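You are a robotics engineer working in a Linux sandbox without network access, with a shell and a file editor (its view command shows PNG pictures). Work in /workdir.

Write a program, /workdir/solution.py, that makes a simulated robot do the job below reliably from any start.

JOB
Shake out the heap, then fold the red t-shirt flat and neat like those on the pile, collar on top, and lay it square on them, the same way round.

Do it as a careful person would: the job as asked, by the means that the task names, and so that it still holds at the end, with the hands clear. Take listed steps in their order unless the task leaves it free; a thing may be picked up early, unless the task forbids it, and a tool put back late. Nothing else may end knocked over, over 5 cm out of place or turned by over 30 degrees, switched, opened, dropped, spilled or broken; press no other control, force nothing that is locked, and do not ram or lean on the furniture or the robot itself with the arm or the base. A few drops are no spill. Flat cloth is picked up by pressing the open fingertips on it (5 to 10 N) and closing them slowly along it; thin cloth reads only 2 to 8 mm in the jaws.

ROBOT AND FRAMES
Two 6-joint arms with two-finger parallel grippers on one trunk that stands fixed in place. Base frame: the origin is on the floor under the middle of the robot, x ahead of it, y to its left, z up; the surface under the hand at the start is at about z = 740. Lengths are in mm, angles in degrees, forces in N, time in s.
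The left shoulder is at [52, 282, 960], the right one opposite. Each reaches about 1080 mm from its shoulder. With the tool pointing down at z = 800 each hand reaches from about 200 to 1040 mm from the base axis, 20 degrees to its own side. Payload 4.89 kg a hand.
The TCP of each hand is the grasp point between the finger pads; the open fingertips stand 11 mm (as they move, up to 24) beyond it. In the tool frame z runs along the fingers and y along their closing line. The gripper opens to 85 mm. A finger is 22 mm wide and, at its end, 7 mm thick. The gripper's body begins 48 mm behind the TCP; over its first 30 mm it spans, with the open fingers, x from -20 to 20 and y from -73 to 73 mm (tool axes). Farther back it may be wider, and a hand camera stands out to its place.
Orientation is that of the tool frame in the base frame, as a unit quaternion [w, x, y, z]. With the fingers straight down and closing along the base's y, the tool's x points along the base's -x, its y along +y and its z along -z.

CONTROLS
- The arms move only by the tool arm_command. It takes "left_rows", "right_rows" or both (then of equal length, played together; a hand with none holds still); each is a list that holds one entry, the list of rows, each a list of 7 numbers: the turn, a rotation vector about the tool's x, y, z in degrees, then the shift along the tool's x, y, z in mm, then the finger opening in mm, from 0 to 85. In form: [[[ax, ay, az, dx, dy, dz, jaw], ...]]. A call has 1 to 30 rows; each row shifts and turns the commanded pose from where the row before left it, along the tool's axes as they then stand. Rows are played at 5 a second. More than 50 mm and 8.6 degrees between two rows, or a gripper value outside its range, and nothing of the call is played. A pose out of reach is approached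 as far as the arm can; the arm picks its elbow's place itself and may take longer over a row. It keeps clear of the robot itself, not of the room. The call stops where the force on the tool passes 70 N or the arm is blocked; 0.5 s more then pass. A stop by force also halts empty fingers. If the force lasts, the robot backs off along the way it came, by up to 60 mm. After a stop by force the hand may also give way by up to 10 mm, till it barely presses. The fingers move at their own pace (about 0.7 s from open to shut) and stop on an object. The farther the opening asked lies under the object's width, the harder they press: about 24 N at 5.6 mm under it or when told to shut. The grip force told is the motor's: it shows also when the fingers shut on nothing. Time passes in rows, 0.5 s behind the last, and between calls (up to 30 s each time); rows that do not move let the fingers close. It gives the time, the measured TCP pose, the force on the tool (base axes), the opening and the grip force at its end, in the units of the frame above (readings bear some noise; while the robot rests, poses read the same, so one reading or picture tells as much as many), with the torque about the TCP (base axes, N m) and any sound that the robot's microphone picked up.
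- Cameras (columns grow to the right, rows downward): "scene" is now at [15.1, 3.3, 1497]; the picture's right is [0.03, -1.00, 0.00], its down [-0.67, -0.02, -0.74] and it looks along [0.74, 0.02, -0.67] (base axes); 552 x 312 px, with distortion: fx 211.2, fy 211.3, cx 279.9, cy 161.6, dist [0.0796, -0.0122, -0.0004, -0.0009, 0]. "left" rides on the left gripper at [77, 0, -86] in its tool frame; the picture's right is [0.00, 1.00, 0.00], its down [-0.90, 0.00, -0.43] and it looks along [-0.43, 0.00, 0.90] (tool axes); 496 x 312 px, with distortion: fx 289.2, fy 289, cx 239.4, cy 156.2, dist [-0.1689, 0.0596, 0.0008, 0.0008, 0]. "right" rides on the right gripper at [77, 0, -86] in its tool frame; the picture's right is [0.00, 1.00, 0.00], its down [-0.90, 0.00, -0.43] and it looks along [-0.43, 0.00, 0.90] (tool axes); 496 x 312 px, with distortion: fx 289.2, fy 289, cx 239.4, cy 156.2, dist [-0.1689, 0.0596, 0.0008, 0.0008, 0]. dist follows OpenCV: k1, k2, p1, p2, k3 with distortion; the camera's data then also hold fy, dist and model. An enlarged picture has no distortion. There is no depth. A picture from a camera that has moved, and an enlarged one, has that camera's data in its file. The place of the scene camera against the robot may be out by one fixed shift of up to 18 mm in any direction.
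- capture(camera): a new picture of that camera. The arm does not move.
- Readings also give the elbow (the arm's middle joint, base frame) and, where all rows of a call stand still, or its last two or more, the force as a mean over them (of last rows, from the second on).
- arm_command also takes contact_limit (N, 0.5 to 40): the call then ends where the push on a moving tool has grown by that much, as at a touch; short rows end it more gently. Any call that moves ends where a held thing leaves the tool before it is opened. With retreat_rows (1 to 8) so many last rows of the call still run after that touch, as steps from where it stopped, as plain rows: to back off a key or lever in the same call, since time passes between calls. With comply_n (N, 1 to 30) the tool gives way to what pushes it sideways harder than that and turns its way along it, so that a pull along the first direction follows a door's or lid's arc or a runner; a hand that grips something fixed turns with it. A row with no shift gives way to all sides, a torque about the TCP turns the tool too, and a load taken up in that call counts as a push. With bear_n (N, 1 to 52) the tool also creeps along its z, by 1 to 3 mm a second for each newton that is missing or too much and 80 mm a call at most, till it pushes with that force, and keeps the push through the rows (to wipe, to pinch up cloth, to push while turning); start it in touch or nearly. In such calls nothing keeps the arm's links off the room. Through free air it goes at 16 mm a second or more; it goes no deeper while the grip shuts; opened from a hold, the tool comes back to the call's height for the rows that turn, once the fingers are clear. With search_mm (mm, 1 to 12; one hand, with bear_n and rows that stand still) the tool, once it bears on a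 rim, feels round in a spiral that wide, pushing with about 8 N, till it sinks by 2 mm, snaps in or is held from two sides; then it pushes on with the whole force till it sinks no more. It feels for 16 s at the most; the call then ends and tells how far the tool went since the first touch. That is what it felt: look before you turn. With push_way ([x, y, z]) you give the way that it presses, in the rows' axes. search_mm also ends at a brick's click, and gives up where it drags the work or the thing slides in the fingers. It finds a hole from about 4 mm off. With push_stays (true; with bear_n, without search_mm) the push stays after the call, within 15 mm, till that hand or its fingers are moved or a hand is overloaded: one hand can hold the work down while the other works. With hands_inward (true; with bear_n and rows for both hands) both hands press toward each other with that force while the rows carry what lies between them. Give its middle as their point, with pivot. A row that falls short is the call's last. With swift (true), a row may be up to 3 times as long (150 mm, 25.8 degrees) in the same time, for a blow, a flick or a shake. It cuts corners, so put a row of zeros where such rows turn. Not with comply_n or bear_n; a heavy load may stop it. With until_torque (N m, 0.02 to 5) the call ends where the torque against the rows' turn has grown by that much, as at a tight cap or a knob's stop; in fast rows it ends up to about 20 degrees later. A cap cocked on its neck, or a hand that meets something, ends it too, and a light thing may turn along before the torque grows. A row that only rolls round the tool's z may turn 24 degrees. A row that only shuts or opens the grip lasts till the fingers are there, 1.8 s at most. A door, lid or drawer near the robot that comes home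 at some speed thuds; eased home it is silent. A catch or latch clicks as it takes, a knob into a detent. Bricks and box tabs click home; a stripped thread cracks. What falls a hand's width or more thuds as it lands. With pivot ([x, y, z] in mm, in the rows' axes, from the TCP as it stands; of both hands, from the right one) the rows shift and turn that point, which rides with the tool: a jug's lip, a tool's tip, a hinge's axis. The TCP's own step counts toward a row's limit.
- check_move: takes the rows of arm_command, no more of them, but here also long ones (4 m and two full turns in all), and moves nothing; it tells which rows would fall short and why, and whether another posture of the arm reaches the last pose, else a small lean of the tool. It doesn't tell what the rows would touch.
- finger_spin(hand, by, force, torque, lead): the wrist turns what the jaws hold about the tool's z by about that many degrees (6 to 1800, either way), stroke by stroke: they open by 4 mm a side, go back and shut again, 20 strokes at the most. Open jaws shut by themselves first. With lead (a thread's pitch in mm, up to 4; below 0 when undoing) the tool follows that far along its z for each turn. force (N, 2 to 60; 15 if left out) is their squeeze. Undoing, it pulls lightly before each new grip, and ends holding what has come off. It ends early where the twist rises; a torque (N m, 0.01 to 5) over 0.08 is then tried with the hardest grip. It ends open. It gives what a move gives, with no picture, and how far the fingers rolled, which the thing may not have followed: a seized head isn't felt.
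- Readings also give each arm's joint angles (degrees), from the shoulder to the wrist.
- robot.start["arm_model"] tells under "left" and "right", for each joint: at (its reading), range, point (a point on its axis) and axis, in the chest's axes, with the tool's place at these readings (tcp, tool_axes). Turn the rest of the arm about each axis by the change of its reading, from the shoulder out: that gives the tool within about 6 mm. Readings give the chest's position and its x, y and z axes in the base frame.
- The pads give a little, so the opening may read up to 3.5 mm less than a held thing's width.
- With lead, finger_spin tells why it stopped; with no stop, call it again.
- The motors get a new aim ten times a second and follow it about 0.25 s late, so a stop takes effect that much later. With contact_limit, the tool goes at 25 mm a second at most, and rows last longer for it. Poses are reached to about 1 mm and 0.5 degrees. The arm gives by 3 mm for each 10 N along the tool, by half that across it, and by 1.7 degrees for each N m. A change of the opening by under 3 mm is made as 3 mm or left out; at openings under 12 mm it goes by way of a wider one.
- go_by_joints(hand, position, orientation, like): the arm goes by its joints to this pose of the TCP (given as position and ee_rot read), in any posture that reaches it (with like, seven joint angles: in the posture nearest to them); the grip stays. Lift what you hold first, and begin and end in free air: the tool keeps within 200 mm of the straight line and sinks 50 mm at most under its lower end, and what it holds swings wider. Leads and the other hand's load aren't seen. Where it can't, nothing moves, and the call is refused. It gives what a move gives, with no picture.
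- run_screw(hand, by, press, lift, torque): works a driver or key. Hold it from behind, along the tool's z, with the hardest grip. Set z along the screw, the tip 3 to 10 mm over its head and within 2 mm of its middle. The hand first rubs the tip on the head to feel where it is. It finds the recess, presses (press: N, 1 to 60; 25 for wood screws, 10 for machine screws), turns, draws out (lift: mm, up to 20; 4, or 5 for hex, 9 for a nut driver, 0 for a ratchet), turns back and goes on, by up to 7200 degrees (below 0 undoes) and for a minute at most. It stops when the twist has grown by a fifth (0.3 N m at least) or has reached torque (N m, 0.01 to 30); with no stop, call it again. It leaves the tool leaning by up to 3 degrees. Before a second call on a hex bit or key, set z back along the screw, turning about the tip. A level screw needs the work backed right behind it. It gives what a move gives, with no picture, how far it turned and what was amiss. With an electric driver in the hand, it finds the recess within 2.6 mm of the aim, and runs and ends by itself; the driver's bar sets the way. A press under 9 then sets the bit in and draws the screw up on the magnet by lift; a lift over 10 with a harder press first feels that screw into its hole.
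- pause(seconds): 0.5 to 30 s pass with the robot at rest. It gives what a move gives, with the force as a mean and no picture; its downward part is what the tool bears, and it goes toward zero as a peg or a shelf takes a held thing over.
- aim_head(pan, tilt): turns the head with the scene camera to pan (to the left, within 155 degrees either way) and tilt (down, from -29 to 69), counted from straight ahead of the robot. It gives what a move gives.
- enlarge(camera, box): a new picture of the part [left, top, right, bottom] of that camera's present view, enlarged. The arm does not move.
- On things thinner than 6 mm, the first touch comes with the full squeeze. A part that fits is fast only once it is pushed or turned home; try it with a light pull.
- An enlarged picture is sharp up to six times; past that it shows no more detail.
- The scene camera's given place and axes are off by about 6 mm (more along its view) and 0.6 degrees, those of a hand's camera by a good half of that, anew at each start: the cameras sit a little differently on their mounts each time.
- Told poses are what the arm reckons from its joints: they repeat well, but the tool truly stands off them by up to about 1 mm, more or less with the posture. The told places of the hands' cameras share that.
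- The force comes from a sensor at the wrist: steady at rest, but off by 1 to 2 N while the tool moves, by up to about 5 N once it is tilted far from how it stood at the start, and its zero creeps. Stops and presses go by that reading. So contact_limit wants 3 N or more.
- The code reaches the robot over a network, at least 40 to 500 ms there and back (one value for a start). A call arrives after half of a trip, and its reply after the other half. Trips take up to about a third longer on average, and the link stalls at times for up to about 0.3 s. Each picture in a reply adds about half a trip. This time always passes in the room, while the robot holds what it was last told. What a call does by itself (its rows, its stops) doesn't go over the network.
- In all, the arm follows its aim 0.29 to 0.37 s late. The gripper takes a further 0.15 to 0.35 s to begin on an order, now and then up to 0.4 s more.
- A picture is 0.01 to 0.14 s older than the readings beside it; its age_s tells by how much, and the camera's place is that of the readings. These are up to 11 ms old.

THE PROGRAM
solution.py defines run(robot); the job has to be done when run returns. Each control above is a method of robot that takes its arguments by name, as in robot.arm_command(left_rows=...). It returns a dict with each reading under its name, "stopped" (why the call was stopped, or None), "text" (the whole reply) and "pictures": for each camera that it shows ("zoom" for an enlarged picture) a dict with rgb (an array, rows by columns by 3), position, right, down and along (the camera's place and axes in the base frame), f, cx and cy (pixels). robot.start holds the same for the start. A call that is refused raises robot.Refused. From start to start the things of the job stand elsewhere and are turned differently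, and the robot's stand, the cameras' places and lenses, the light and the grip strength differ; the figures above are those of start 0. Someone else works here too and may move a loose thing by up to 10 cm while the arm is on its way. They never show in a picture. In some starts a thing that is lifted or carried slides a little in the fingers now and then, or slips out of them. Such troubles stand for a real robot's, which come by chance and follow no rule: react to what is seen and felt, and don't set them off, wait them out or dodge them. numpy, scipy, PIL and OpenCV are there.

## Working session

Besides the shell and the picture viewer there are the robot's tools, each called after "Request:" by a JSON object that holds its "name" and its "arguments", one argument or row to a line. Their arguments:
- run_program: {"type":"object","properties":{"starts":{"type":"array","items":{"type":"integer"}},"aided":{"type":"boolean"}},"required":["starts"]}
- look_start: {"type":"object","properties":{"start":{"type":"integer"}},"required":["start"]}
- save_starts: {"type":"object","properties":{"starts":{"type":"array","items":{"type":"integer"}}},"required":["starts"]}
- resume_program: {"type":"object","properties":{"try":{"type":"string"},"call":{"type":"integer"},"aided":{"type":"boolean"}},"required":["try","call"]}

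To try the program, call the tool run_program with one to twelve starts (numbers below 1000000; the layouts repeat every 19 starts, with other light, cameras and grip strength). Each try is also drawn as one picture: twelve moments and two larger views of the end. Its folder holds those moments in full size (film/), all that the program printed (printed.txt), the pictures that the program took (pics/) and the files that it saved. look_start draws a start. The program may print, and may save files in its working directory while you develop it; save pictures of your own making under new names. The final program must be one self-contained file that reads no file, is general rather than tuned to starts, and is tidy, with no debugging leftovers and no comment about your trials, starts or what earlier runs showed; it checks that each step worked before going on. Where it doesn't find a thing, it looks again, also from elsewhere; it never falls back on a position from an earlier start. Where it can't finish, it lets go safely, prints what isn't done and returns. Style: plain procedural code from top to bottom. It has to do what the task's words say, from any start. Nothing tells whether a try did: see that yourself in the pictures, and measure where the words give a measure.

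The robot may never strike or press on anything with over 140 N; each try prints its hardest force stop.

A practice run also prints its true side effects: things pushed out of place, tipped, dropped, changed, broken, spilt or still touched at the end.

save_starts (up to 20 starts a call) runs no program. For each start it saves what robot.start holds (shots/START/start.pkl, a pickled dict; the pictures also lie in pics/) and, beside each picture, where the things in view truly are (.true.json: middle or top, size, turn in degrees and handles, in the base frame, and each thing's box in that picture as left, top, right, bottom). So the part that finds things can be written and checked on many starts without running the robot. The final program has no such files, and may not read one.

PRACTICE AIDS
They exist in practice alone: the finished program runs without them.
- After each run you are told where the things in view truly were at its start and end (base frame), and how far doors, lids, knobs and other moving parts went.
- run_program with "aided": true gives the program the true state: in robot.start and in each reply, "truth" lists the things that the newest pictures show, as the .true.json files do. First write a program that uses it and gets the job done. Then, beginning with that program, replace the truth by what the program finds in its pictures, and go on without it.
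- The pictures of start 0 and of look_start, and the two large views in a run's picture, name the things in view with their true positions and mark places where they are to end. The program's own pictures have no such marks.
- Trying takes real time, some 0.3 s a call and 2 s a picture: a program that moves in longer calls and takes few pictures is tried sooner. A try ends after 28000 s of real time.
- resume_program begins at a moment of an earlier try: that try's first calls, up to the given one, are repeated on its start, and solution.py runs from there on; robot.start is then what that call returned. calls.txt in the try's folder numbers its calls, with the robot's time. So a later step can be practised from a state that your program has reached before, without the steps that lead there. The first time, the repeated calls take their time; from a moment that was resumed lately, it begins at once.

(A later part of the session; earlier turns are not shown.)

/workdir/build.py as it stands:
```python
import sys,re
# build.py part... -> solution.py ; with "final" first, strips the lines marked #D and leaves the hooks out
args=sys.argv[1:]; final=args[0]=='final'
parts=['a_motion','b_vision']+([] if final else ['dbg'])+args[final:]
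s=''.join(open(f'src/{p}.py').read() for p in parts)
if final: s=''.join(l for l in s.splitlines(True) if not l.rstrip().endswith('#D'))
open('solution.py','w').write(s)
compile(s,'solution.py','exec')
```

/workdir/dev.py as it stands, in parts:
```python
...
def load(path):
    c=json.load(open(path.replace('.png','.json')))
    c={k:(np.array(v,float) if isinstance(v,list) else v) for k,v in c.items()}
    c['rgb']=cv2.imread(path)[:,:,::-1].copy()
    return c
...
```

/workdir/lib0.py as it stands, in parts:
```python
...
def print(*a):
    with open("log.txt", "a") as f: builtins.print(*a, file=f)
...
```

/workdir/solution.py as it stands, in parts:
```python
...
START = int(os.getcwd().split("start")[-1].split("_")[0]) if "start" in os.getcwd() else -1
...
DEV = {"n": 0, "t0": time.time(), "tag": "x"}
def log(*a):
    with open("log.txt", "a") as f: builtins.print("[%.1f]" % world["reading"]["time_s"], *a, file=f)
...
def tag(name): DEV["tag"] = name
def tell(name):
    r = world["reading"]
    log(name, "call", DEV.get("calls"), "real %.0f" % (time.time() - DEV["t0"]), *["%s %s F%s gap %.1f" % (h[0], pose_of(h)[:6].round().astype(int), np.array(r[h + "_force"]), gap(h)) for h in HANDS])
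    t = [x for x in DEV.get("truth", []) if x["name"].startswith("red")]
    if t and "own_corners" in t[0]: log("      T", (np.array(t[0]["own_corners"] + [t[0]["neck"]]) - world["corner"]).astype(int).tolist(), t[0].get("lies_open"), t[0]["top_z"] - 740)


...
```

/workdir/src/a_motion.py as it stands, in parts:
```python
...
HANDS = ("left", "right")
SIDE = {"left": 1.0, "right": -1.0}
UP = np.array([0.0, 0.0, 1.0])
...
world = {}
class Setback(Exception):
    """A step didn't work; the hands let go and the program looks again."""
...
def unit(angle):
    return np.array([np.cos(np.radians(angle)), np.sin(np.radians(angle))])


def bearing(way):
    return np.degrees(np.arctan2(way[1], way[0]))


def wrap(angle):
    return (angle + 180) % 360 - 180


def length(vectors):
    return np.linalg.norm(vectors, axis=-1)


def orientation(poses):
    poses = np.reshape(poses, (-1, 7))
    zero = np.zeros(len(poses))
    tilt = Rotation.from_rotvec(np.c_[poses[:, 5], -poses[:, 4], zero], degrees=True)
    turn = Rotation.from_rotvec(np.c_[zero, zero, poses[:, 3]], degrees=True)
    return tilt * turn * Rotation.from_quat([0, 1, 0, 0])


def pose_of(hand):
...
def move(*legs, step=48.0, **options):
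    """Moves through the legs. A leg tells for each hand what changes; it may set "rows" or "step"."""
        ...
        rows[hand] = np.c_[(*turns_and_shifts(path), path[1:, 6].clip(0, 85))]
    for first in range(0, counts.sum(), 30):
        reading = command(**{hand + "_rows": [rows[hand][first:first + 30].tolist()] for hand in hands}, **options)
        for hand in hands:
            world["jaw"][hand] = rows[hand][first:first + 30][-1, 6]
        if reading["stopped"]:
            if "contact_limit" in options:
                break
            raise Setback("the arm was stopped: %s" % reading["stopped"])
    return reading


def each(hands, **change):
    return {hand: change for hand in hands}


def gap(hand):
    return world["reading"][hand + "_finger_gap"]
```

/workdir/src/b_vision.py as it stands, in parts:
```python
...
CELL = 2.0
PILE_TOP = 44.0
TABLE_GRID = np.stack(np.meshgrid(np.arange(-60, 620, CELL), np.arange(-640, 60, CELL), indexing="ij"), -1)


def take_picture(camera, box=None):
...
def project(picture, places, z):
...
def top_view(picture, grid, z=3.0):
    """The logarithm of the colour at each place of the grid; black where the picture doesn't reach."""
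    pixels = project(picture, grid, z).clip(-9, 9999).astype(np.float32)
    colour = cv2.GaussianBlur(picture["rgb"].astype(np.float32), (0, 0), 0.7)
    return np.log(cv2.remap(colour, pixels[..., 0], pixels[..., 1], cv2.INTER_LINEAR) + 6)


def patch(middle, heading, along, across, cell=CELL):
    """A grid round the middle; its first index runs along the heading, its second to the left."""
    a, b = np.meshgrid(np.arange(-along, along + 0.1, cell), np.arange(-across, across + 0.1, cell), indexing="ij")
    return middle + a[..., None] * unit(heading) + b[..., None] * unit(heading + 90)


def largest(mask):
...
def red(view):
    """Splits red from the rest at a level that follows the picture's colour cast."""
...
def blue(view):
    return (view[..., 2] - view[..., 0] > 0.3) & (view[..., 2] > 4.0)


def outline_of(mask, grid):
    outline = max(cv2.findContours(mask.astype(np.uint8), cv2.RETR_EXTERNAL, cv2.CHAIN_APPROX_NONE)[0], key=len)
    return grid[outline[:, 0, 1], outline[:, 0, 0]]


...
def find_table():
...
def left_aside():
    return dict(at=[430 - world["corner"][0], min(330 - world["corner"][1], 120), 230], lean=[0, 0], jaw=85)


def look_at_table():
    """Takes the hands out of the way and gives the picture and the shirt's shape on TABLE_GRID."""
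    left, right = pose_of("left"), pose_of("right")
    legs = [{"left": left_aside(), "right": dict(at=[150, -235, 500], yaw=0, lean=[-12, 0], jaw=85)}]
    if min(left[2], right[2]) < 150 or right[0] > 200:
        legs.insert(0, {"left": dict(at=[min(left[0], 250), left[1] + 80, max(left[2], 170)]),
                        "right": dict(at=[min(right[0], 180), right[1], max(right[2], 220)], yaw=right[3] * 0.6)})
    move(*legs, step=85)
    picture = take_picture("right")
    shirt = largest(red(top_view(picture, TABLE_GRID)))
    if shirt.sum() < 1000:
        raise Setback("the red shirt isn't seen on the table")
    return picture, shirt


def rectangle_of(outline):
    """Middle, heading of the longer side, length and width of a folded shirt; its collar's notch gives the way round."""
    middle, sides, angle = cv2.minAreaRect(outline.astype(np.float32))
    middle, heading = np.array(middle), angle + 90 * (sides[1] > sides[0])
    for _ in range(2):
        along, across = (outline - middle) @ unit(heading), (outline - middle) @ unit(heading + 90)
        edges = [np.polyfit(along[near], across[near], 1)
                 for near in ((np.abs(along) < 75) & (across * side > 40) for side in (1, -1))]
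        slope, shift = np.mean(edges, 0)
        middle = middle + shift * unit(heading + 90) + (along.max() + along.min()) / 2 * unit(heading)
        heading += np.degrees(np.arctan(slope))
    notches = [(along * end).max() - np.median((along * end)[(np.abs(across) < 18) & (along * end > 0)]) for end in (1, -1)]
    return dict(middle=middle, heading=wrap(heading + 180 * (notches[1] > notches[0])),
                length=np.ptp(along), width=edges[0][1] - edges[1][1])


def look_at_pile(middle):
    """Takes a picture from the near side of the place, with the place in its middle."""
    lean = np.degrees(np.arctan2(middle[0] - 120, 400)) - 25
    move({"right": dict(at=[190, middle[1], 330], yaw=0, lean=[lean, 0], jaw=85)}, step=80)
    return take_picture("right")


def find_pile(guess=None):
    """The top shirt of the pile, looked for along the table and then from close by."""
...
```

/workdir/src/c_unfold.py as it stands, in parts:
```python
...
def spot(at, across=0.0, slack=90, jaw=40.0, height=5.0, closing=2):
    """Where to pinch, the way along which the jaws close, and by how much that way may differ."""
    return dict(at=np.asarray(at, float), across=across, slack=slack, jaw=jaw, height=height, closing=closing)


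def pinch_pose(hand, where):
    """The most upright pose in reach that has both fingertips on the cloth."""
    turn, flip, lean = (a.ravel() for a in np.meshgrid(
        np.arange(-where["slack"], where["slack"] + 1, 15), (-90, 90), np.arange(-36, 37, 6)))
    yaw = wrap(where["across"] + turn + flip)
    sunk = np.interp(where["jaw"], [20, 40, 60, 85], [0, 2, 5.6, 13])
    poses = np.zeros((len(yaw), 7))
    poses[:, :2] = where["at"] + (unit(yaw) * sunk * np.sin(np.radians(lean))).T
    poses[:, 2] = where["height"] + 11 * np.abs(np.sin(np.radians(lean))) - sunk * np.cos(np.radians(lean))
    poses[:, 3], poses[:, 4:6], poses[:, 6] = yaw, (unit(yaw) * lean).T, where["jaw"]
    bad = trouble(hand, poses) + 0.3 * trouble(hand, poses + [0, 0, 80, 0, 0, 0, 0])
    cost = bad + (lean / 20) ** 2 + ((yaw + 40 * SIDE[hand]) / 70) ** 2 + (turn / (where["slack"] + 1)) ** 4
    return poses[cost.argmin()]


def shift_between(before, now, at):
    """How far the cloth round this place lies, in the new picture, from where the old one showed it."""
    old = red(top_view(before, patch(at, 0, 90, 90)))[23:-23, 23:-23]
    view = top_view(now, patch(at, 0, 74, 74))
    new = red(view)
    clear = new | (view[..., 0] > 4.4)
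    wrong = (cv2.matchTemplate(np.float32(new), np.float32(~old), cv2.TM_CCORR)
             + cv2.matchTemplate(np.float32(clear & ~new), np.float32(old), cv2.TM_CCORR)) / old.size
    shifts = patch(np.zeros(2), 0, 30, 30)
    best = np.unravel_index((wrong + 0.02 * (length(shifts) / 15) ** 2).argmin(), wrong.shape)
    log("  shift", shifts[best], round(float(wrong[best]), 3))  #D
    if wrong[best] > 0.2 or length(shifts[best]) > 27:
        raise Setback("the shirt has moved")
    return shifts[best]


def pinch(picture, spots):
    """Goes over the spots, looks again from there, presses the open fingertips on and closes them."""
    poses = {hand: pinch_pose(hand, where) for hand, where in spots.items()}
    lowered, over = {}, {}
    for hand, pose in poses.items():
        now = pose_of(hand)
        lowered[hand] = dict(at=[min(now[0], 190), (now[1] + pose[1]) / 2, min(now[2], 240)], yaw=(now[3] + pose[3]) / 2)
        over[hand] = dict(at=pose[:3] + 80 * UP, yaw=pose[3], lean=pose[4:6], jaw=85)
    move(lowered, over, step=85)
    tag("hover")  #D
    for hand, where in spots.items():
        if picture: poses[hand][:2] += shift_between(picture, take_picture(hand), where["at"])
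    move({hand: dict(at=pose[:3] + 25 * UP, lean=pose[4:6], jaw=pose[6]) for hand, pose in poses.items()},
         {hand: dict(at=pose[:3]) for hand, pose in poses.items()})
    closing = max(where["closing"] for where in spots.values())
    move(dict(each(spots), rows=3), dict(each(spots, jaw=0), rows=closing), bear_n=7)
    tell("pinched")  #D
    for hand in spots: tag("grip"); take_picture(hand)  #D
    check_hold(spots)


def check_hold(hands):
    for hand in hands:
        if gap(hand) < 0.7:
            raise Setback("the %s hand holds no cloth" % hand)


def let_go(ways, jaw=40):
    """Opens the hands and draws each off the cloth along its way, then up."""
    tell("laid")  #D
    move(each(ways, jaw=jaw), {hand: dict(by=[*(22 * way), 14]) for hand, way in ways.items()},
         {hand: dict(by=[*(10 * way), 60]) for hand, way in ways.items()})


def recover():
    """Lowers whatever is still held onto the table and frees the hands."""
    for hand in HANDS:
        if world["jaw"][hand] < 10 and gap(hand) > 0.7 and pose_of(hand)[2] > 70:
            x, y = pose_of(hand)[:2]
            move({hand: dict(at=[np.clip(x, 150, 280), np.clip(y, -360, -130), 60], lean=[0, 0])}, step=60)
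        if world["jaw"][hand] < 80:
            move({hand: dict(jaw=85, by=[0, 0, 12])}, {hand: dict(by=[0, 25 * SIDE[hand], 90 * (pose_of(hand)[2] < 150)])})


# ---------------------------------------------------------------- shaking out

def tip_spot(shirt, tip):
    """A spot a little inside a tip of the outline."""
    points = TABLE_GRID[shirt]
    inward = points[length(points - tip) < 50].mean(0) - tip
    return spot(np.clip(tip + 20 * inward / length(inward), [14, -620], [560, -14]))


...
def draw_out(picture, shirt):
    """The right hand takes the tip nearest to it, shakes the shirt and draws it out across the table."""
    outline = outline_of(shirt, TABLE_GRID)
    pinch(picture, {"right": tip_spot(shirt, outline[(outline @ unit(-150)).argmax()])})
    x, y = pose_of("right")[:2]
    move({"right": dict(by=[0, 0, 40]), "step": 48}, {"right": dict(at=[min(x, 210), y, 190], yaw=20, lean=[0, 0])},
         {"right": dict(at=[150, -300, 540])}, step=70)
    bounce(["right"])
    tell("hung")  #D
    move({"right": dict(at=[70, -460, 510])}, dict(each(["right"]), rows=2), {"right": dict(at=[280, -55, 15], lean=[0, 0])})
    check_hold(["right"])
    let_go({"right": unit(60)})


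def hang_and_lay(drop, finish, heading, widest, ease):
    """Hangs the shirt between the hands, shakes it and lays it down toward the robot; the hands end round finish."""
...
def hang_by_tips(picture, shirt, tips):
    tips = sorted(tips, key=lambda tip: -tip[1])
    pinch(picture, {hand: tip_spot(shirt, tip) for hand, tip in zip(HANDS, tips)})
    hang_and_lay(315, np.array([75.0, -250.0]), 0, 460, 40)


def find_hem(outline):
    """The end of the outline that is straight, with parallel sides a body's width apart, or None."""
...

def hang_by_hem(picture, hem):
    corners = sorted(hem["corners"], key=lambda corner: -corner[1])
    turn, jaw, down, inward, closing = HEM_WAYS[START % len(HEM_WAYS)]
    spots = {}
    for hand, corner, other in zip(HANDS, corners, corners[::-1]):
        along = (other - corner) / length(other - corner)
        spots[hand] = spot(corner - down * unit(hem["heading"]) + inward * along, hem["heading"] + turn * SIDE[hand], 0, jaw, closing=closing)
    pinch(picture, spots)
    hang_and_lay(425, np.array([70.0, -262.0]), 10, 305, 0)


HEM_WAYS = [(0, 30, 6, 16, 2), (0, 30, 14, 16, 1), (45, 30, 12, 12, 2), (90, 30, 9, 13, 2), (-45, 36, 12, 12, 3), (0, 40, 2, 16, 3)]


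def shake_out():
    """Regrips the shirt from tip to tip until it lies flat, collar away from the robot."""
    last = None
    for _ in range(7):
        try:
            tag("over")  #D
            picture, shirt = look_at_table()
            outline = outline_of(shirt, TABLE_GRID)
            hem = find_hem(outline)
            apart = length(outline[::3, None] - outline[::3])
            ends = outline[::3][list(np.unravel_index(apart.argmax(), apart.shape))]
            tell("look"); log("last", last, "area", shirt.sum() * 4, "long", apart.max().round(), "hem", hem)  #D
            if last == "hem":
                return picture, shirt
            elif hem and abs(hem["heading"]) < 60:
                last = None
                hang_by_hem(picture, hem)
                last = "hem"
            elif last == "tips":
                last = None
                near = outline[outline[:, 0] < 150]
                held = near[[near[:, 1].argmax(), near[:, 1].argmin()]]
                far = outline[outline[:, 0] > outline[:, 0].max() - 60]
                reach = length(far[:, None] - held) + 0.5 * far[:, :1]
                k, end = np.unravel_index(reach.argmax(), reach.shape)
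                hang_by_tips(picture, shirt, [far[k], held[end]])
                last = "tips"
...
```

View /workdir/v/a.png

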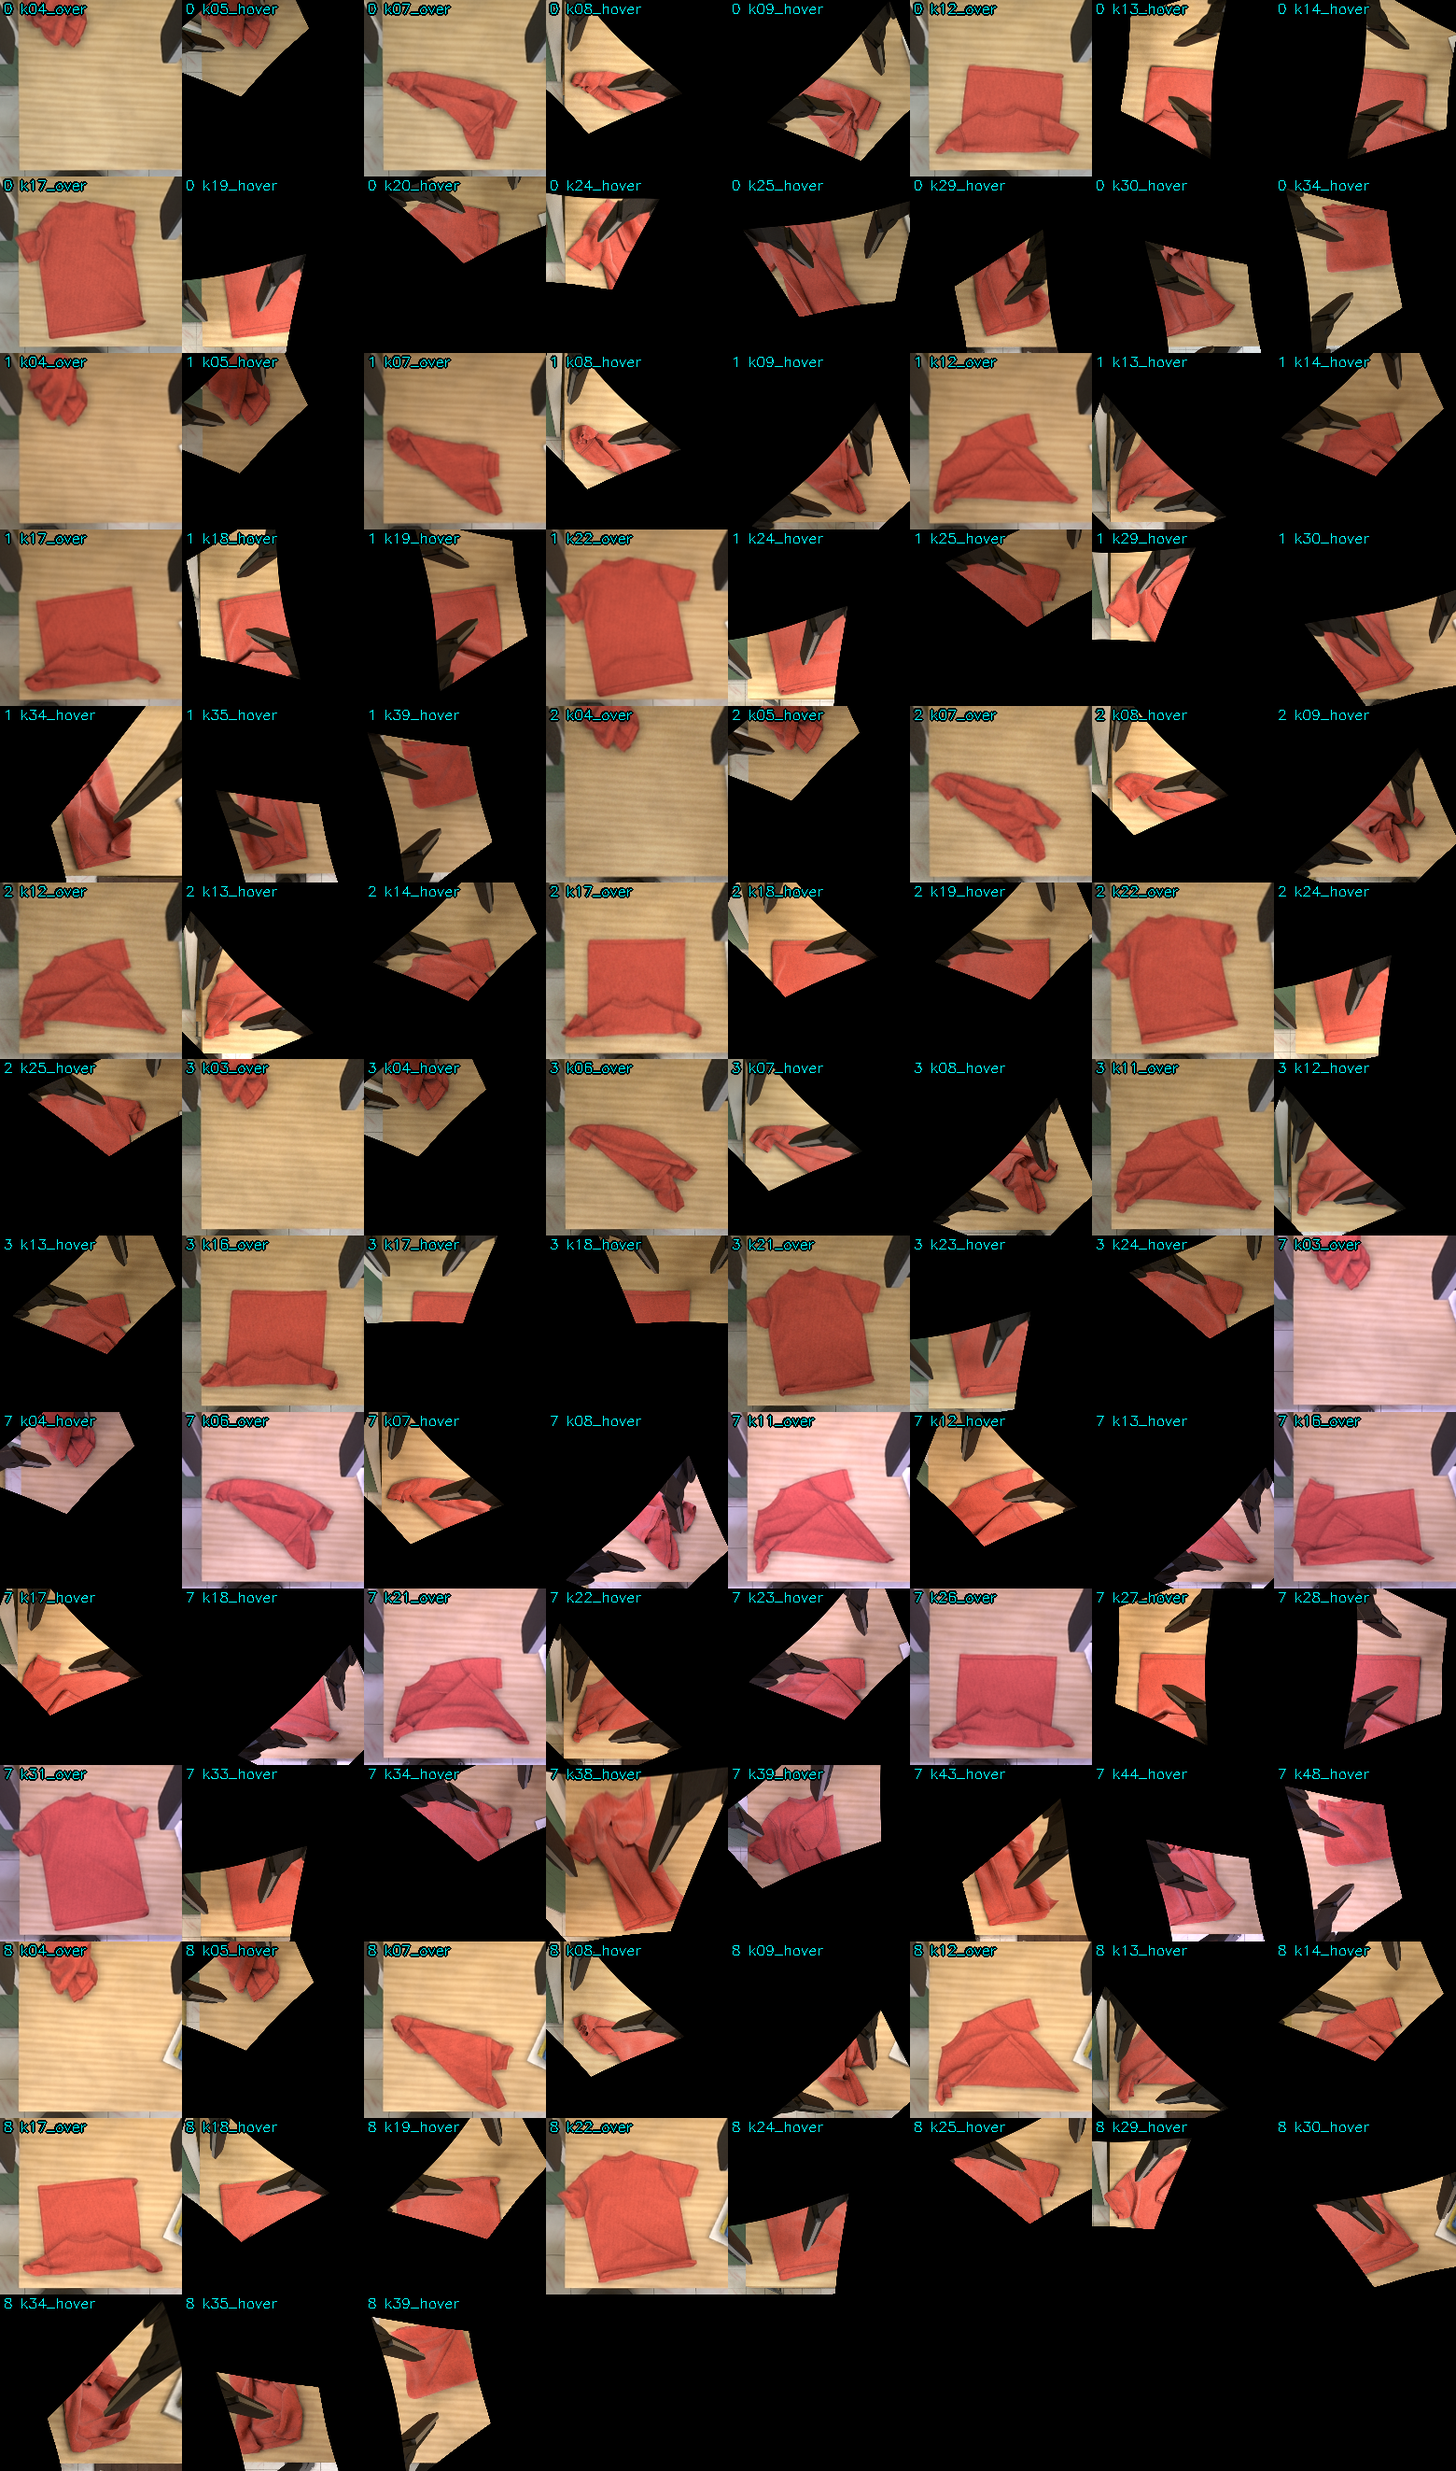

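```bash
cd /workdir; cp -r src old/src_010 ; python - <<'E'
s=open('src/a_motion.py').read()
s=s.replace('''def orientation(poses):''','''def into(frame, points):
    """How far the points lie along the frame's heading and to the left of it."""
    return (points - frame["middle"]) @ unit(frame["heading"]), (points - frame["middle"]) @ unit(frame["heading"] + 90)


def out_of(frame, along, side):
    return frame["middle"] + along * unit(frame["heading"]) + side * unit(frame["heading"] + 90)


def orientation(poses):''')
s=s.replace('''            raise Setback("the arm was stopped: %s" % reading["stopped"])
    return reading
''','''            raise Setback("the arm was stopped: %s" % reading["stopped"])
    if not {"contact_limit", "bear_n"} & set(options):
        for hand in hands:
            if length((pose_of(hand) - paths[hand][-1])[:3]) > 18:
                raise Setback("the %s hand didn't get to its place" % hand)
''')
s=s.replace('''def gap(hand):''','''def right_to(at, z, **change):
    return {"right": dict(at=[*at, z], **change)}


def gap(hand):''')
open('src/a_motion.py','w').write(s)

s=open('src/b_vision.py').read()
s=s.replace("np.arange(-640, 60, CELL)","np.arange(-1150, 60, CELL)")
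a=s.index("def look_at_table"); b=s.index("def rectangle_of")
s=s[:a]+'''def look_at_table(y=-235):
    """Takes the hands out of the way and gives the picture and the shirt's shape on TABLE_GRID."""
    left, right = pose_of("left"), pose_of("right")
    legs = [{"left": left_aside(), "right": dict(at=[150, y, 500], yaw=0, lean=[-12, 0], jaw=85)}]
    if min(left[2], right[2]) < 150 or right[0] > 200:
        legs.insert(0, {"left": dict(at=[min(left[0], 250), min(left[1] + 80, 120), max(left[2], 170)]),
                        "right": dict(at=[min(right[0], 180), right[1], max(right[2], 220)], yaw=right[3] * 0.6)})
    move(*legs, step=85)
    picture = take_picture("right")
    return picture, largest(red(top_view(picture, TABLE_GRID)))


def find_shirt():
    for y in (-235, -620, -900):
        picture, shirt = look_at_table(y)
        if shirt.sum() > 1000 and abs(TABLE_GRID[shirt][:, 1].mean() - y) < 270:
            return picture, shirt
    raise Setback("the red shirt isn't seen on the table")


'''+s[b:]
s=s.replace('''def outline_of(mask, grid):
''','''def outline_of(mask, grid=TABLE_GRID):
    if mask.sum() < 1000:
        raise Setback("the shirt isn't where it was expected")
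''')
open('src/b_vision.py','w').write(s)

s=open('src/c_unfold.py').read()
s=s.replace('''    """The most upright pose in reach that has both fingertips on the cloth."""''','''    """The most upright pose in reach that has both fingertips on the cloth, and how awkward it is."""''')
s=s.replace("    return poses[cost.argmin()]","    return poses[cost.argmin()], cost.min()")
s=s.replace("poses = {hand: pinch_pose(hand, where) for","poses = {hand: pinch_pose(hand, where)[0] for")
s=s.replace("def shift_between(before, now, at):","def shift_between(before, now, where):")
s=s.replace("old = red(top_view(before, patch(at, 0, 90, 90)))[23:-23, 23:-23]","""old = red(top_view(before, patch(where["at"], 0, 90, 90), where["height"]))[23:-23, 23:-23]""")
s=s.replace("view = top_view(now, patch(at, 0, 74, 74))","""view = top_view(now, patch(where["at"], 0, 74, 74), where["height"])""")
s=s.replace("clear = new | (view[..., 0] > 4.4)","clear = new | blue(view) | (view[..., 0] > 4.4)")
s=s.replace("""if picture: poses[hand][:2] += shift_between(picture, take_picture(hand), where["at"])""","poses[hand][:2] += shift_between(picture, take_picture(hand), where)")
s=s.replace("""    closing = max(where["closing"] for where in spots.values())
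""","""    closing = max(where["closing"] for where in spots.values())
""")
s=s.replace("""    for hand in spots: tag("grip"); take_picture(hand)  #D
""","")
a=s.index("def recover"); b=s.index("# ---------------------------------------------------------------- shaking")
s=s[:a]+'''def attempt(*legs):
    try:
        move(*legs)
    except Setback as setback:
        log("  attempt", setback)  #D
        return False
    return True


def recover():
    """Lowers whatever is still held onto the table, lets go and lifts the hands off it."""
    poses = {hand: pose_of(hand) for hand in HANDS}
    holding = [hand for hand in HANDS if poses[hand][6] < 10 and gap(hand) > 0.7]
    if any(poses[hand][2] > 100 for hand in holding):
        shift = np.clip([200, -250] - np.mean([poses[hand][:2] for hand in holding], 0), -600, 600)
        attempt(each(holding, by=shift), {hand: dict(at=[*(poses[hand][:2] + shift), 40], lean=[0, 0]) for hand in holding})
    for hand in HANDS:
        if poses[hand][6] < 80:
            attempt({hand: dict(jaw=60)})
        if pose_of(hand)[2] < 120:
            attempt({hand: dict(by=[0, 20 * SIDE[hand], 100])})


'''+s[b:]
s=s.replace('''    return spot(np.clip(tip + 20 * inward / length(inward), [14, -620], [560, -14]))''','''    at = np.clip(tip + 20 * inward / length(inward), [14, -1100], [560, -14])
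    along, side = into(world["pile"], at)
    return spot(at, height=PACKET_TOP if abs(along) < 145 and abs(side) < 125 else 5.0)''')
s=s.replace('''         {"right": dict(at=[150, -300, 540])}, step=70)''','''         right_to([150, min(y, -300)], 500), right_to([150, -300], 540), step=70)''')
s=s.replace("outline_of(shirt, TABLE_GRID)","outline_of(shirt)")
a=s.index("def hang_by_hem")
s=s[:a]+'''def hang_by_hem(picture, hem):
    corners = sorted(hem["corners"], key=lambda corner: -corner[1])
    spots = {}
    for hand, corner, other in zip(HANDS, corners, corners[::-1]):
        inward = 16 * (other - corner) / length(other - corner) - 13 * unit(hem["heading"])
        spots[hand] = spot(corner + inward, hem["heading"], slack=0, jaw=30, closing=1)
    pinch(picture, spots)
    hang_and_lay(425, np.array([72.0, -264.0]), 10, 305, 0)


def find_collar(outline, heading):
    """The middle between the collar's points, and how badly neck and shoulders fit their shape there."""
    along, side = outline @ unit(heading), outline @ unit(heading + 90)
    columns = np.arange(side.min(), side.max(), CELL)
    top = np.where(np.abs(side - columns[:, None]) <= CELL, along, along.min()).max(1)
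    offsets = np.arange(-72, 73, 4)
    levels = np.interp(columns[:, None] + offsets, columns, top) + np.interp(np.abs(offsets), *NECKLINE)
    slopes, heights = np.polyfit(offsets, levels.T, 1)
    misfits = np.abs(levels - heights[:, None] - slopes[:, None] * offsets).mean(1)
    best = (misfits + 8 * np.abs(slopes) + 0.1 * (along.max() - heights)).argmin()
    return heights[best] * unit(heading) + columns[best] * unit(heading + 90), misfits[best]


def spread_frame(outline, hem):
    """The frame at the collar of a shirt that lies spread out with its hem toward the robot, or None."""
    if not hem or abs(hem["heading"]) < 145:
        return None
    collar, misfit = find_collar(outline, hem["heading"] + 180)
    way = collar - np.mean(hem["corners"], 0)
    frame = dict(middle=collar, heading=bearing(way))
    along, side = into(frame, outline)
    shoulders = min((side * sign)[along > -90].max() for sign in (1, -1))
    skew = abs(wrap(frame["heading"] - hem["heading"] - 180))
    log("  spread", collar, "misfit %.1f length %.0f skew %.1f shoulders %.0f width %.0f" % (misfit, length(way), skew, shoulders, hem["width"]))  #D
    return frame if misfit < 3.5 and 412 < length(way) < 470 and skew < 8 and shoulders > 115 else None


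def front_is_up(picture, frame, z):
    """Looks closely at the collar: the front's seam runs in a far deeper arc than the back's."""
    u, v = project(picture, out_of(frame, -40, 0), z)
    half = 100 * picture["f"] / length(picture["position"] - [*frame["middle"], z])
    box = np.clip([u - half, v - half * 0.7, u + half, v + half * 0.7], 0, np.tile(picture["rgb"].shape[1::-1], 2) - 1)
    tag("zoom")  #D
    shade = top_view(take_picture("right", box), patch(frame["middle"], frame["heading"], 100, 80, 1.0), z).mean(-1)
    DEV["frame"] = frame; pickle.dump((frame, z, shade), open("shade%d.pkl" % DEV["n"], "wb"))  #D
    return False


def shake_out():
    """Regrips the shirt from tip to tip until it lies flat on its front, collar away from the robot."""
    last = None
    for _ in range(8):
        try:
            tag("over")  #D
            picture, shirt = find_shirt()
            outline = outline_of(shirt)
            hem = find_hem(outline)
            frame = spread_frame(outline, hem)
            apart = length(outline[::3, None] - outline[::3])
            ends = outline[::3][list(np.unravel_index(apart.argmax(), apart.shape))]
            tell("look"); log("last", last, "area", shirt.sum() * 4, "long", apart.max().round(), "hem", hem and (hem["heading"], round(hem["length"]), round(hem["width"]), round(hem["fault"], 1)))  #D
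            before, last = last, None
            if frame and not front_is_up(picture, frame, 3):
                return picture, shirt, frame
            elif frame or outline[:, 1].min() < -560:
                draw_out(picture, shirt)
            elif hem and (abs(hem["heading"]) < 60 or abs(hem["heading"]) > 145):
                hang_by_hem(picture, hem)
            elif before == "tips":
                near = outline[outline[:, 0] < outline[:, 0].min() + 110]
                held = near[[near[:, 1].argmax(), near[:, 1].argmin()]]
                far = outline[outline[:, 0] > outline[:, 0].max() - 60]
                reach = length(far[:, None] - held) + 0.5 * far[:, :1]
                k, end = np.unravel_index(reach.argmax(), reach.shape)
                hang_by_tips(picture, shirt, [far[k], held[end]])
                last = "tips"
            elif apart.max() > 405 and abs(ends[0, 1] - ends[1, 1]) > 220:
                hang_by_tips(picture, shirt, ends)
                last = "tips"
            else:
                draw_out(picture, shirt)
        except Setback as setback:
            log("SETBACK", setback)  #D
            recover()
        if world["reading"]["time_s"] > 200 and last: break  #D
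    raise Setback("the shirt couldn't be laid out flat")
'''
s=s.replace("""# ---------------------------------------------------------------- shaking out
""","""# ---------------------------------------------------------------- shaking out

# The shirt's upper edge: distances from its middle, and depths below the collar's points.
NECKLINE = ([0, 35, 53, 133], [14, 10, 0, 48])

""")
open('src/c_unfold.py','w').write(s)
s=open('src/b_vision.py').read().replace("PILE_TOP = 44.0\n","PILE_TOP = 44.0\nPACKET_TOP = 62.0\n"); open('src/b_vision.py','w').write(s)
E
cat > src/d_fold.py <<'E'


# ---------------------------------------------------------------- folding

def fold_over(shifts, lean):
    """Carries what each hand holds in an arc, by its shift, and lets go there."""
    starts = {hand: pose_of(hand) for hand in shifts}
    legs = []
    for angle in np.radians((40, 75, 110, 145, 180)):
        leg, part = {}, (1 - np.cos(angle)) / 2
        for hand, shift in shifts.items():
            height = 6 + 12 * part + 0.4 * length(shift) * np.sin(angle)
            leg[hand] = dict(at=[*(starts[hand][:2] + part * shift), height],
                             lean=starts[hand][4:6] * (1 - part) - lean * part * shift / length(shift))
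        legs.append(leg)
    move(*legs, step=35)
    check_hold(shifts)
    let_go({hand: shift / length(shift) for hand, shift in shifts.items()}, 30)


def look_again(frame):
    """Picture and outline of the half-folded shirt, and its frame as the collar now lies."""
    picture, shirt = look_at_table()
    outline = outline_of(shirt)
    collar, misfit = find_collar(outline, frame["heading"])
    log("  collar moved", collar - frame["middle"], round(misfit, 1))  #D
    if length(collar - frame["middle"]) > 40:
        raise Setback("the shirt has moved")
    return picture, outline, dict(middle=collar, heading=bearing(collar - out_of(frame, -430, 0)))


def fold_sides(picture, shirt, frame, width):
    """Folds the hem's corners and then the sleeves onto the back, until a strip of this width is left."""
    outline = outline_of(shirt)
    for part, sign in (("hem", -1), ("hem", 1), ("sleeve", -1), ("sleeve", 1)):
        for tries in range(3):
            along, out = into(frame, outline)
            out = out * sign
            near = along < along.min() + 45 if part == "hem" else along > -215
            if out[near].max() < width / 2 + 28:
                break
            if tries == 2:
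                raise Setback("the %s couldn't be folded in" % part)
            if part == "hem":
                v = along[np.where(out > 0, out - along, -1e9).argmax()] + 16
                u = out[np.abs(along - v - 2) < 10].max() - 8
            else:
                k = np.where(along > -170, out + 0.25 * along, -1e9).argmax()
                v, u = along[k] - 8, out[k] - 10
            while out_of(frame, v, sign * u)[1] > -20:
                u -= 2
            where = spot(out_of(frame, v, sign * u), frame["heading"] + 90, *((0, 30) if part == "hem" else (30, 36)))
            hand = min(HANDS, key=lambda hand: pinch_pose(hand, where)[1] + 2 * (hand == "left"))
            log("  fold", part, sign, hand, round(u), round(v))  #D
            try:
                pinch(picture, {hand: where})
                fold_over({hand: -sign * (2 * u - width) * unit(frame["heading"] + 90)}, 20)
            except Setback as setback:
                log("SETBACK", setback)  #D
                recover()
            tag("side")  #D
            picture, outline, frame = look_again(frame)
    return picture, outline, frame


def edges_at(frame, outline, places):
    """How far the outline reaches to the left and to the right at these places along the frame."""
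    along, side = into(frame, outline)
    bands = [side[np.abs(along - place) < 8] for place in places]
    if min(map(len, bands)) < 2:
        raise Setback("the shirt is too short")
    return np.array([[band.max(), -band.min()] for band in bands])


def fold_half(picture, outline, frame):
    """Both hands lay the hem onto the shoulders."""
    edges = edges_at(frame, outline, np.arange(-45, -400, -50))
    tell("strip"); log("  edges", edges.T.round().tolist())  #D
    along, side = into(frame, outline)
    spots, shifts = {}, {}
    for hand, edge in zip(HANDS, edges[-1]):
        v = along[np.abs(side * SIDE[hand] - edge + 26) < 10].min() + 9
        spots[hand] = spot(out_of(frame, v, SIDE[hand] * (edge - 26)), frame["heading"], 0, 40, 9)
        shifts[hand] = (-v - 36) * unit(frame["heading"])
        log("  half", hand, round(edge), round(v))  #D
    pinch(picture, spots)
    fold_over(shifts, 10)


# ---------------------------------------------------------------- onto the pile

def carry_to_pile(frame, pile):
    """Takes the packet by the middle of its fold, turns it over and draws it onto the pile from behind."""
    lean, (jaw, inset), last_lean = (15, 25, 32)[START % 3], ((56, 12), (72, 16))[START // 3 % 2], (30, 55)[START // 6 % 2]  #D
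    tag("half")  #D
    picture, shirt = look_at_table()
    outline = outline_of(largest(red(top_view(picture, TABLE_GRID, 10))))
    along, side = into(frame, outline)
    edges = edges_at(frame, outline, along.min() + np.array([35, 70, 120, 180]))
    middle = (edges[:2, 0] - edges[:2, 1]).mean() / 2
    fold = along[np.abs(side - middle) < 15].min()
    tell("halved"); log("  packet", round(fold), round(along.max()), edges.T.round().tolist(), "way", lean, jaw, inset, last_lean)  #D
    pinch(picture, {"right": spot(out_of(frame, fold + inset, middle), frame["heading"], 0, jaw, 12, 3)})
    start, back = pose_of("right"), -unit(frame["heading"])
    turn = pile["heading"] - frame["heading"] - 180 * np.sign(start[3] - frame["heading"])
    aside, behind = np.array([150, start[1] - 40]), out_of(pile, 160, 0)
    legs = [right_to(start[:2] - 10 * back, 60, lean=0.3 * lean * back),
            right_to(start[:2] + 20 * back, 140, lean=0.7 * lean * back), right_to(aside, 235, lean=lean * back)]
    for part in (0.2, 0.4, 0.6, 0.8, 1.0):
        turned = turn * min(1, part / 0.8)
        legs.append(right_to(aside + (behind - aside) * [part ** 2, part], 268, yaw=start[3] + turned,
                             lean=-lean * unit(frame["heading"] + turned)))
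    move(*legs, dict(each(["right"]), rows=2), step=40)
    check_hold(["right"])
    end, ahead = (jaw / 2 + inset) * 0.75 + fold / 2, unit(pile["heading"])
    move(right_to(out_of(pile, 170, 0), 215), right_to(out_of(pile, 70, 0), 200), right_to(out_of(pile, end + 80, 0), 150),
         right_to(out_of(pile, end + 25, 0), 95, lean=(lean + last_lean) / 2 * ahead),
         right_to(out_of(pile, end, 0), 70, lean=last_lean * ahead), step=25)
    check_hold(["right"])
    let_go({"right": -ahead}, 55)


def square_up(pile):
    """Tugs out the edges that lie inside the pile's, and tells the largest distance that is left."""
    places = [pile["length"] / 2 - 48, 35 - pile["length"] / 2]
    for tugs in range(4):
        tag("end")  #D
        picture = look_at_pile(pile["middle"])
        grid = patch(pile["middle"], pile["heading"], 200, 180)
        outline = outline_of(largest(red(top_view(picture, grid, PACKET_TOP))), grid)
        along, side = into(pile, outline)
        edges = edges_at(pile, outline, places) - pile["width"] / 2
        ends = np.array([along.max(), -along.min()]) - pile["length"] / 2
        tell("end"); log("  on pile", edges.round().tolist(), ends.round())  #D
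        row, column = np.unravel_index(edges.argmin(), edges.shape)
        if edges.min() > -10 or tugs == 3:
            break
        sign = 1 - 2 * column
        way = sign * unit(pile["heading"] + 90)
        at = out_of(pile, places[row], sign * (pile["width"] / 2 + edges.min() - 6))
        pinch(picture, {"right": spot(at, bearing(way), 0, 36, PACKET_TOP)})
        move({"right": dict(by=[0, 0, 10])}, {"right": dict(by=(-edges.min() - 9) * way)}, step=15)
        move({"right": dict(jaw=30)}, {"right": dict(by=[*(6 * way), 50])})
    front_is_up(picture, dict(middle=find_collar(outline, pile["heading"])[0], heading=pile["heading"]), PACKET_TOP)


def run(robot):
    world.update(robot=robot, reading=robot.start, jaw={hand: 85.0 for hand in HANDS})
    try:
        tag("table")  #D
        find_table()
        tag("pile")  #D
        world["pile"] = pile = find_pile()
        log("pile", pile)  #D
        picture, shirt, frame = shake_out()
        picture, outline, frame = fold_sides(picture, shirt, frame, pile["width"] + 10)
        fold_half(picture, outline, frame)
        carry_to_pile(frame, pile)
        square_up(pile)
    except Setback as setback:
        log("GAVE UP", setback)  #D
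        recover()
E
python build.py c_unfold d_fold
cat > /tmp/t.py <<'E'
import sys,os,glob,pickle; sys.path.insert(0,'/workdir'); os.chdir('/tmp/f')
import solution as S; from solution import *
S.log=lambda *a: print('  ',*a)
for s in range(12):
    f=sorted(glob.glob(f'/workdir/runs/010_start{s}/k*_over.pkl'))[-1]; p=pickle.load(open(f,'rb'))
    o=outline_of(largest(red(top_view(p,TABLE_GRID)))); hem=find_hem(o); fr=spread_frame(o,hem); t=p['truth']
    n=np.array(t['neck'])[:2]-p['corner'][:2]
    print(s,fr and np.round(into(fr,n)), fr and [ (find_collar(outline_of(largest(red(top_view(pickle.load(open(g,'rb')),TABLE_GRID)))),fr['heading'])[0]-fr['middle']).round().tolist() for g in sorted(glob.glob(f'/workdir/runs/010_start{s}/k*_side.pkl'))])
E
python /tmp/t.py
```

```text
     spread [ 482.8 -192.3] misfit 4.3 length 440 skew 0.3 shoulders 182 width 316
0 None None
     spread [ 468.7 -182.1] misfit 4.3 length 440 skew 1.8 shoulders 217 width 316
1 None None
     spread [ 455.2 -177.2] misfit 5.2 length 406 skew 0.3 shoulders 206 width 313
2 None None
     spread [ 452.5 -179.7] misfit 5.2 length 407 skew 3.1 shoulders 201 width 312
3 None None
     spread [ 451.2 -180.3] misfit 4.1 length 416 skew 3.0 shoulders 159 width 304
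4 None None
     spread [ 517.5 -192.4] misfit 8.3 length 430 skew 1.7 shoulders 162 width 304
5 None None
6 None None
     spread [ 462.6 -177.3] misfit 4.4 length 435 skew 3.9 shoulders 177 width 319
7 None None
     spread [ 444.4 -166.7] misfit 4.8 length 411 skew 2.4 shoulders 208 width 313
8 None None
     spread [ 431.7 -165.3] misfit 4.6 length 399 skew 2.2 shoulders 217 width 316
9 None None
     spread [ 494.9 -178.6] misfit 5.1 length 418 skew 1.7 shoulders 200 width 312
10 None None
     spread [ 464.9 -172.6] misfit 6.0 length 437 skew 2.0 shoulders 204 width 313
11 None None
```

```bash
cd /workdir; cat > /tmp/t2.py <<'E'
import sys,os,glob,pickle; sys.path.insert(0,'/workdir'); os.chdir('/tmp/f')
import solution as S; from solution import *
for s in (0,1,2,3,4,5,7,8,9,10,11):
    f=sorted(glob.glob(f'/workdir/runs/010_start{s}/k*_over.pkl'))[-1]; p=pickle.load(open(f,'rb'))
    o=outline_of(largest(red(top_view(p,TABLE_GRID)))); hem=find_hem(o); t=p['truth']
    n=np.array(t['neck'])[:2]-p['corner'][:2]; a,u=into(dict(middle=n,heading=hem['heading']+180),o)
    print(s,np.array([a[np.abs(u-c)<2].max() for c in range(-90,91,7)]).round().astype(int))
E
python /tmp/t2.py
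```

```text
0 [-17 -16 -13 -10  -9  -7  -5  -1   0   1   0  -1   0   1   0   3   5   6   9  10   9   2  -1  -4  -7 -14]
1 [-17 -14 -13 -10  -9  -6  -2  -1  -1  -3  -4  -5  -6  -7  -6  -5  -3   0   1   2  -3  -8 -11 -12 -15 -20]
2 [-21 -17 -16 -14 -11  -9  -8  -5  -1   3   4   2   1   0   0  -1   3   4   8   9   6   0  -1  -4  -8 -13]
3 [-14 -11  -8  -7  -4   0   5  10  11  10   7   4   3   2   1   3   6   9  12  15  10   5   2   1  -4  -7]
4 [-22 -19 -16 -15 -12  -6   1   2   1  -2  -3  -6  -7  -6  -7  -6  -4  -1   2   3   4  -3  -6  -9 -12 -13]
5 [ -9  -6  -3  -2   1   3   6   9  10  11  10  11  10   8   7   5   5   3   0  -4  -7  -8 -11 -14 -19 -22]
7 [-20 -17 -16 -13 -10  -9  -1   2   2   0  -1  -4  -5  -6  -5  -4  -2  -1   0  -1  -4  -5  -6  -9 -12 -15]
8 [-20 -18 -15 -11  -8  -2   1   2   0  -2  -4  -4  -4  -4  -3  -2   0   3   7   6  -1  -5  -6  -9 -11 -16]
9 [-23 -19 -18 -15 -13  -9  -4   2   3   0  -2  -3  -5  -6  -5  -5  -3   0   6  10   8   2  -2  -3  -6  -8]
10 [-11  -8  -5  -4   0   3  10  13  12   9   8   7   6   5   5   5   7   8  11  12  11   4   1  -2  -5  -8]
11 [-27 -24 -20 -17 -15  -9  -4  -2  -3  -4  -6  -7  -7  -8  -6  -5  -3  -2   0  -1  -6  -8 -13 -16 -20 -25]
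```

```bash
cd /workdir; sed -i 's/^NECKLINE = .*/NECKLINE = ([0, 18, 40, 47, 56, 90], [8, 7, 0, 0, 8, 21])/' src/c_unfold.py; python build.py c_unfold d_fold; python /tmp/t.py
```

```text
     spread [ 479.3 -182.8] misfit 1.8 length 438 skew 1.0 shoulders 191 width 316
0 [-6. -0.] [[-145.0, 173.0], [-0.0, -13.0]]
     spread [ 464.9 -172.5] misfit 0.9 length 438 skew 3.1 shoulders 220 width 316
1 [-2.  2.] [[-2.0, -2.0], [-3.0, 6.0]]
     spread [ 450.9 -163.8] misfit 2.6 length 405 skew 1.7 shoulders 207 width 313
2 None None
     spread [ 450.6 -184. ] misfit 1.3 length 404 skew 2.5 shoulders 204 width 312
3 None None
     spread [ 449.8 -186.6] misfit 0.8 length 413 skew 2.2 shoulders 164 width 304
4 [-2. -3.] [[-100.0, 156.0]]
     spread [ 514.9 -192.8] misfit 5.0 length 428 skew 1.7 shoulders 162 width 304
5 None None
6 None None
     spread [ 462.  -189.6] misfit 1.4 length 432 skew 2.4 shoulders 217 width 319
7 [-2. -1.] [[4.0, -72.0], [-4.0, -22.0]]
     spread [ 443.  -173.2] misfit 0.8 length 408 skew 1.6 shoulders 214 width 313
8 None None
     spread [ 431.4 -177.6] misfit 0.9 length 396 skew 0.5 shoulders 222 width 316
9 None None
     spread [ 492.7 -181. ] misfit 0.9 length 416 skew 1.5 shoulders 201 width 312
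10 [-12.  -3.] []
     spread [ 463.2 -177. ] misfit 1.7 length 434 skew 1.5 shoulders 208 width 313
11 [ 1. -1.] [[-5.0, -19.0]]
```

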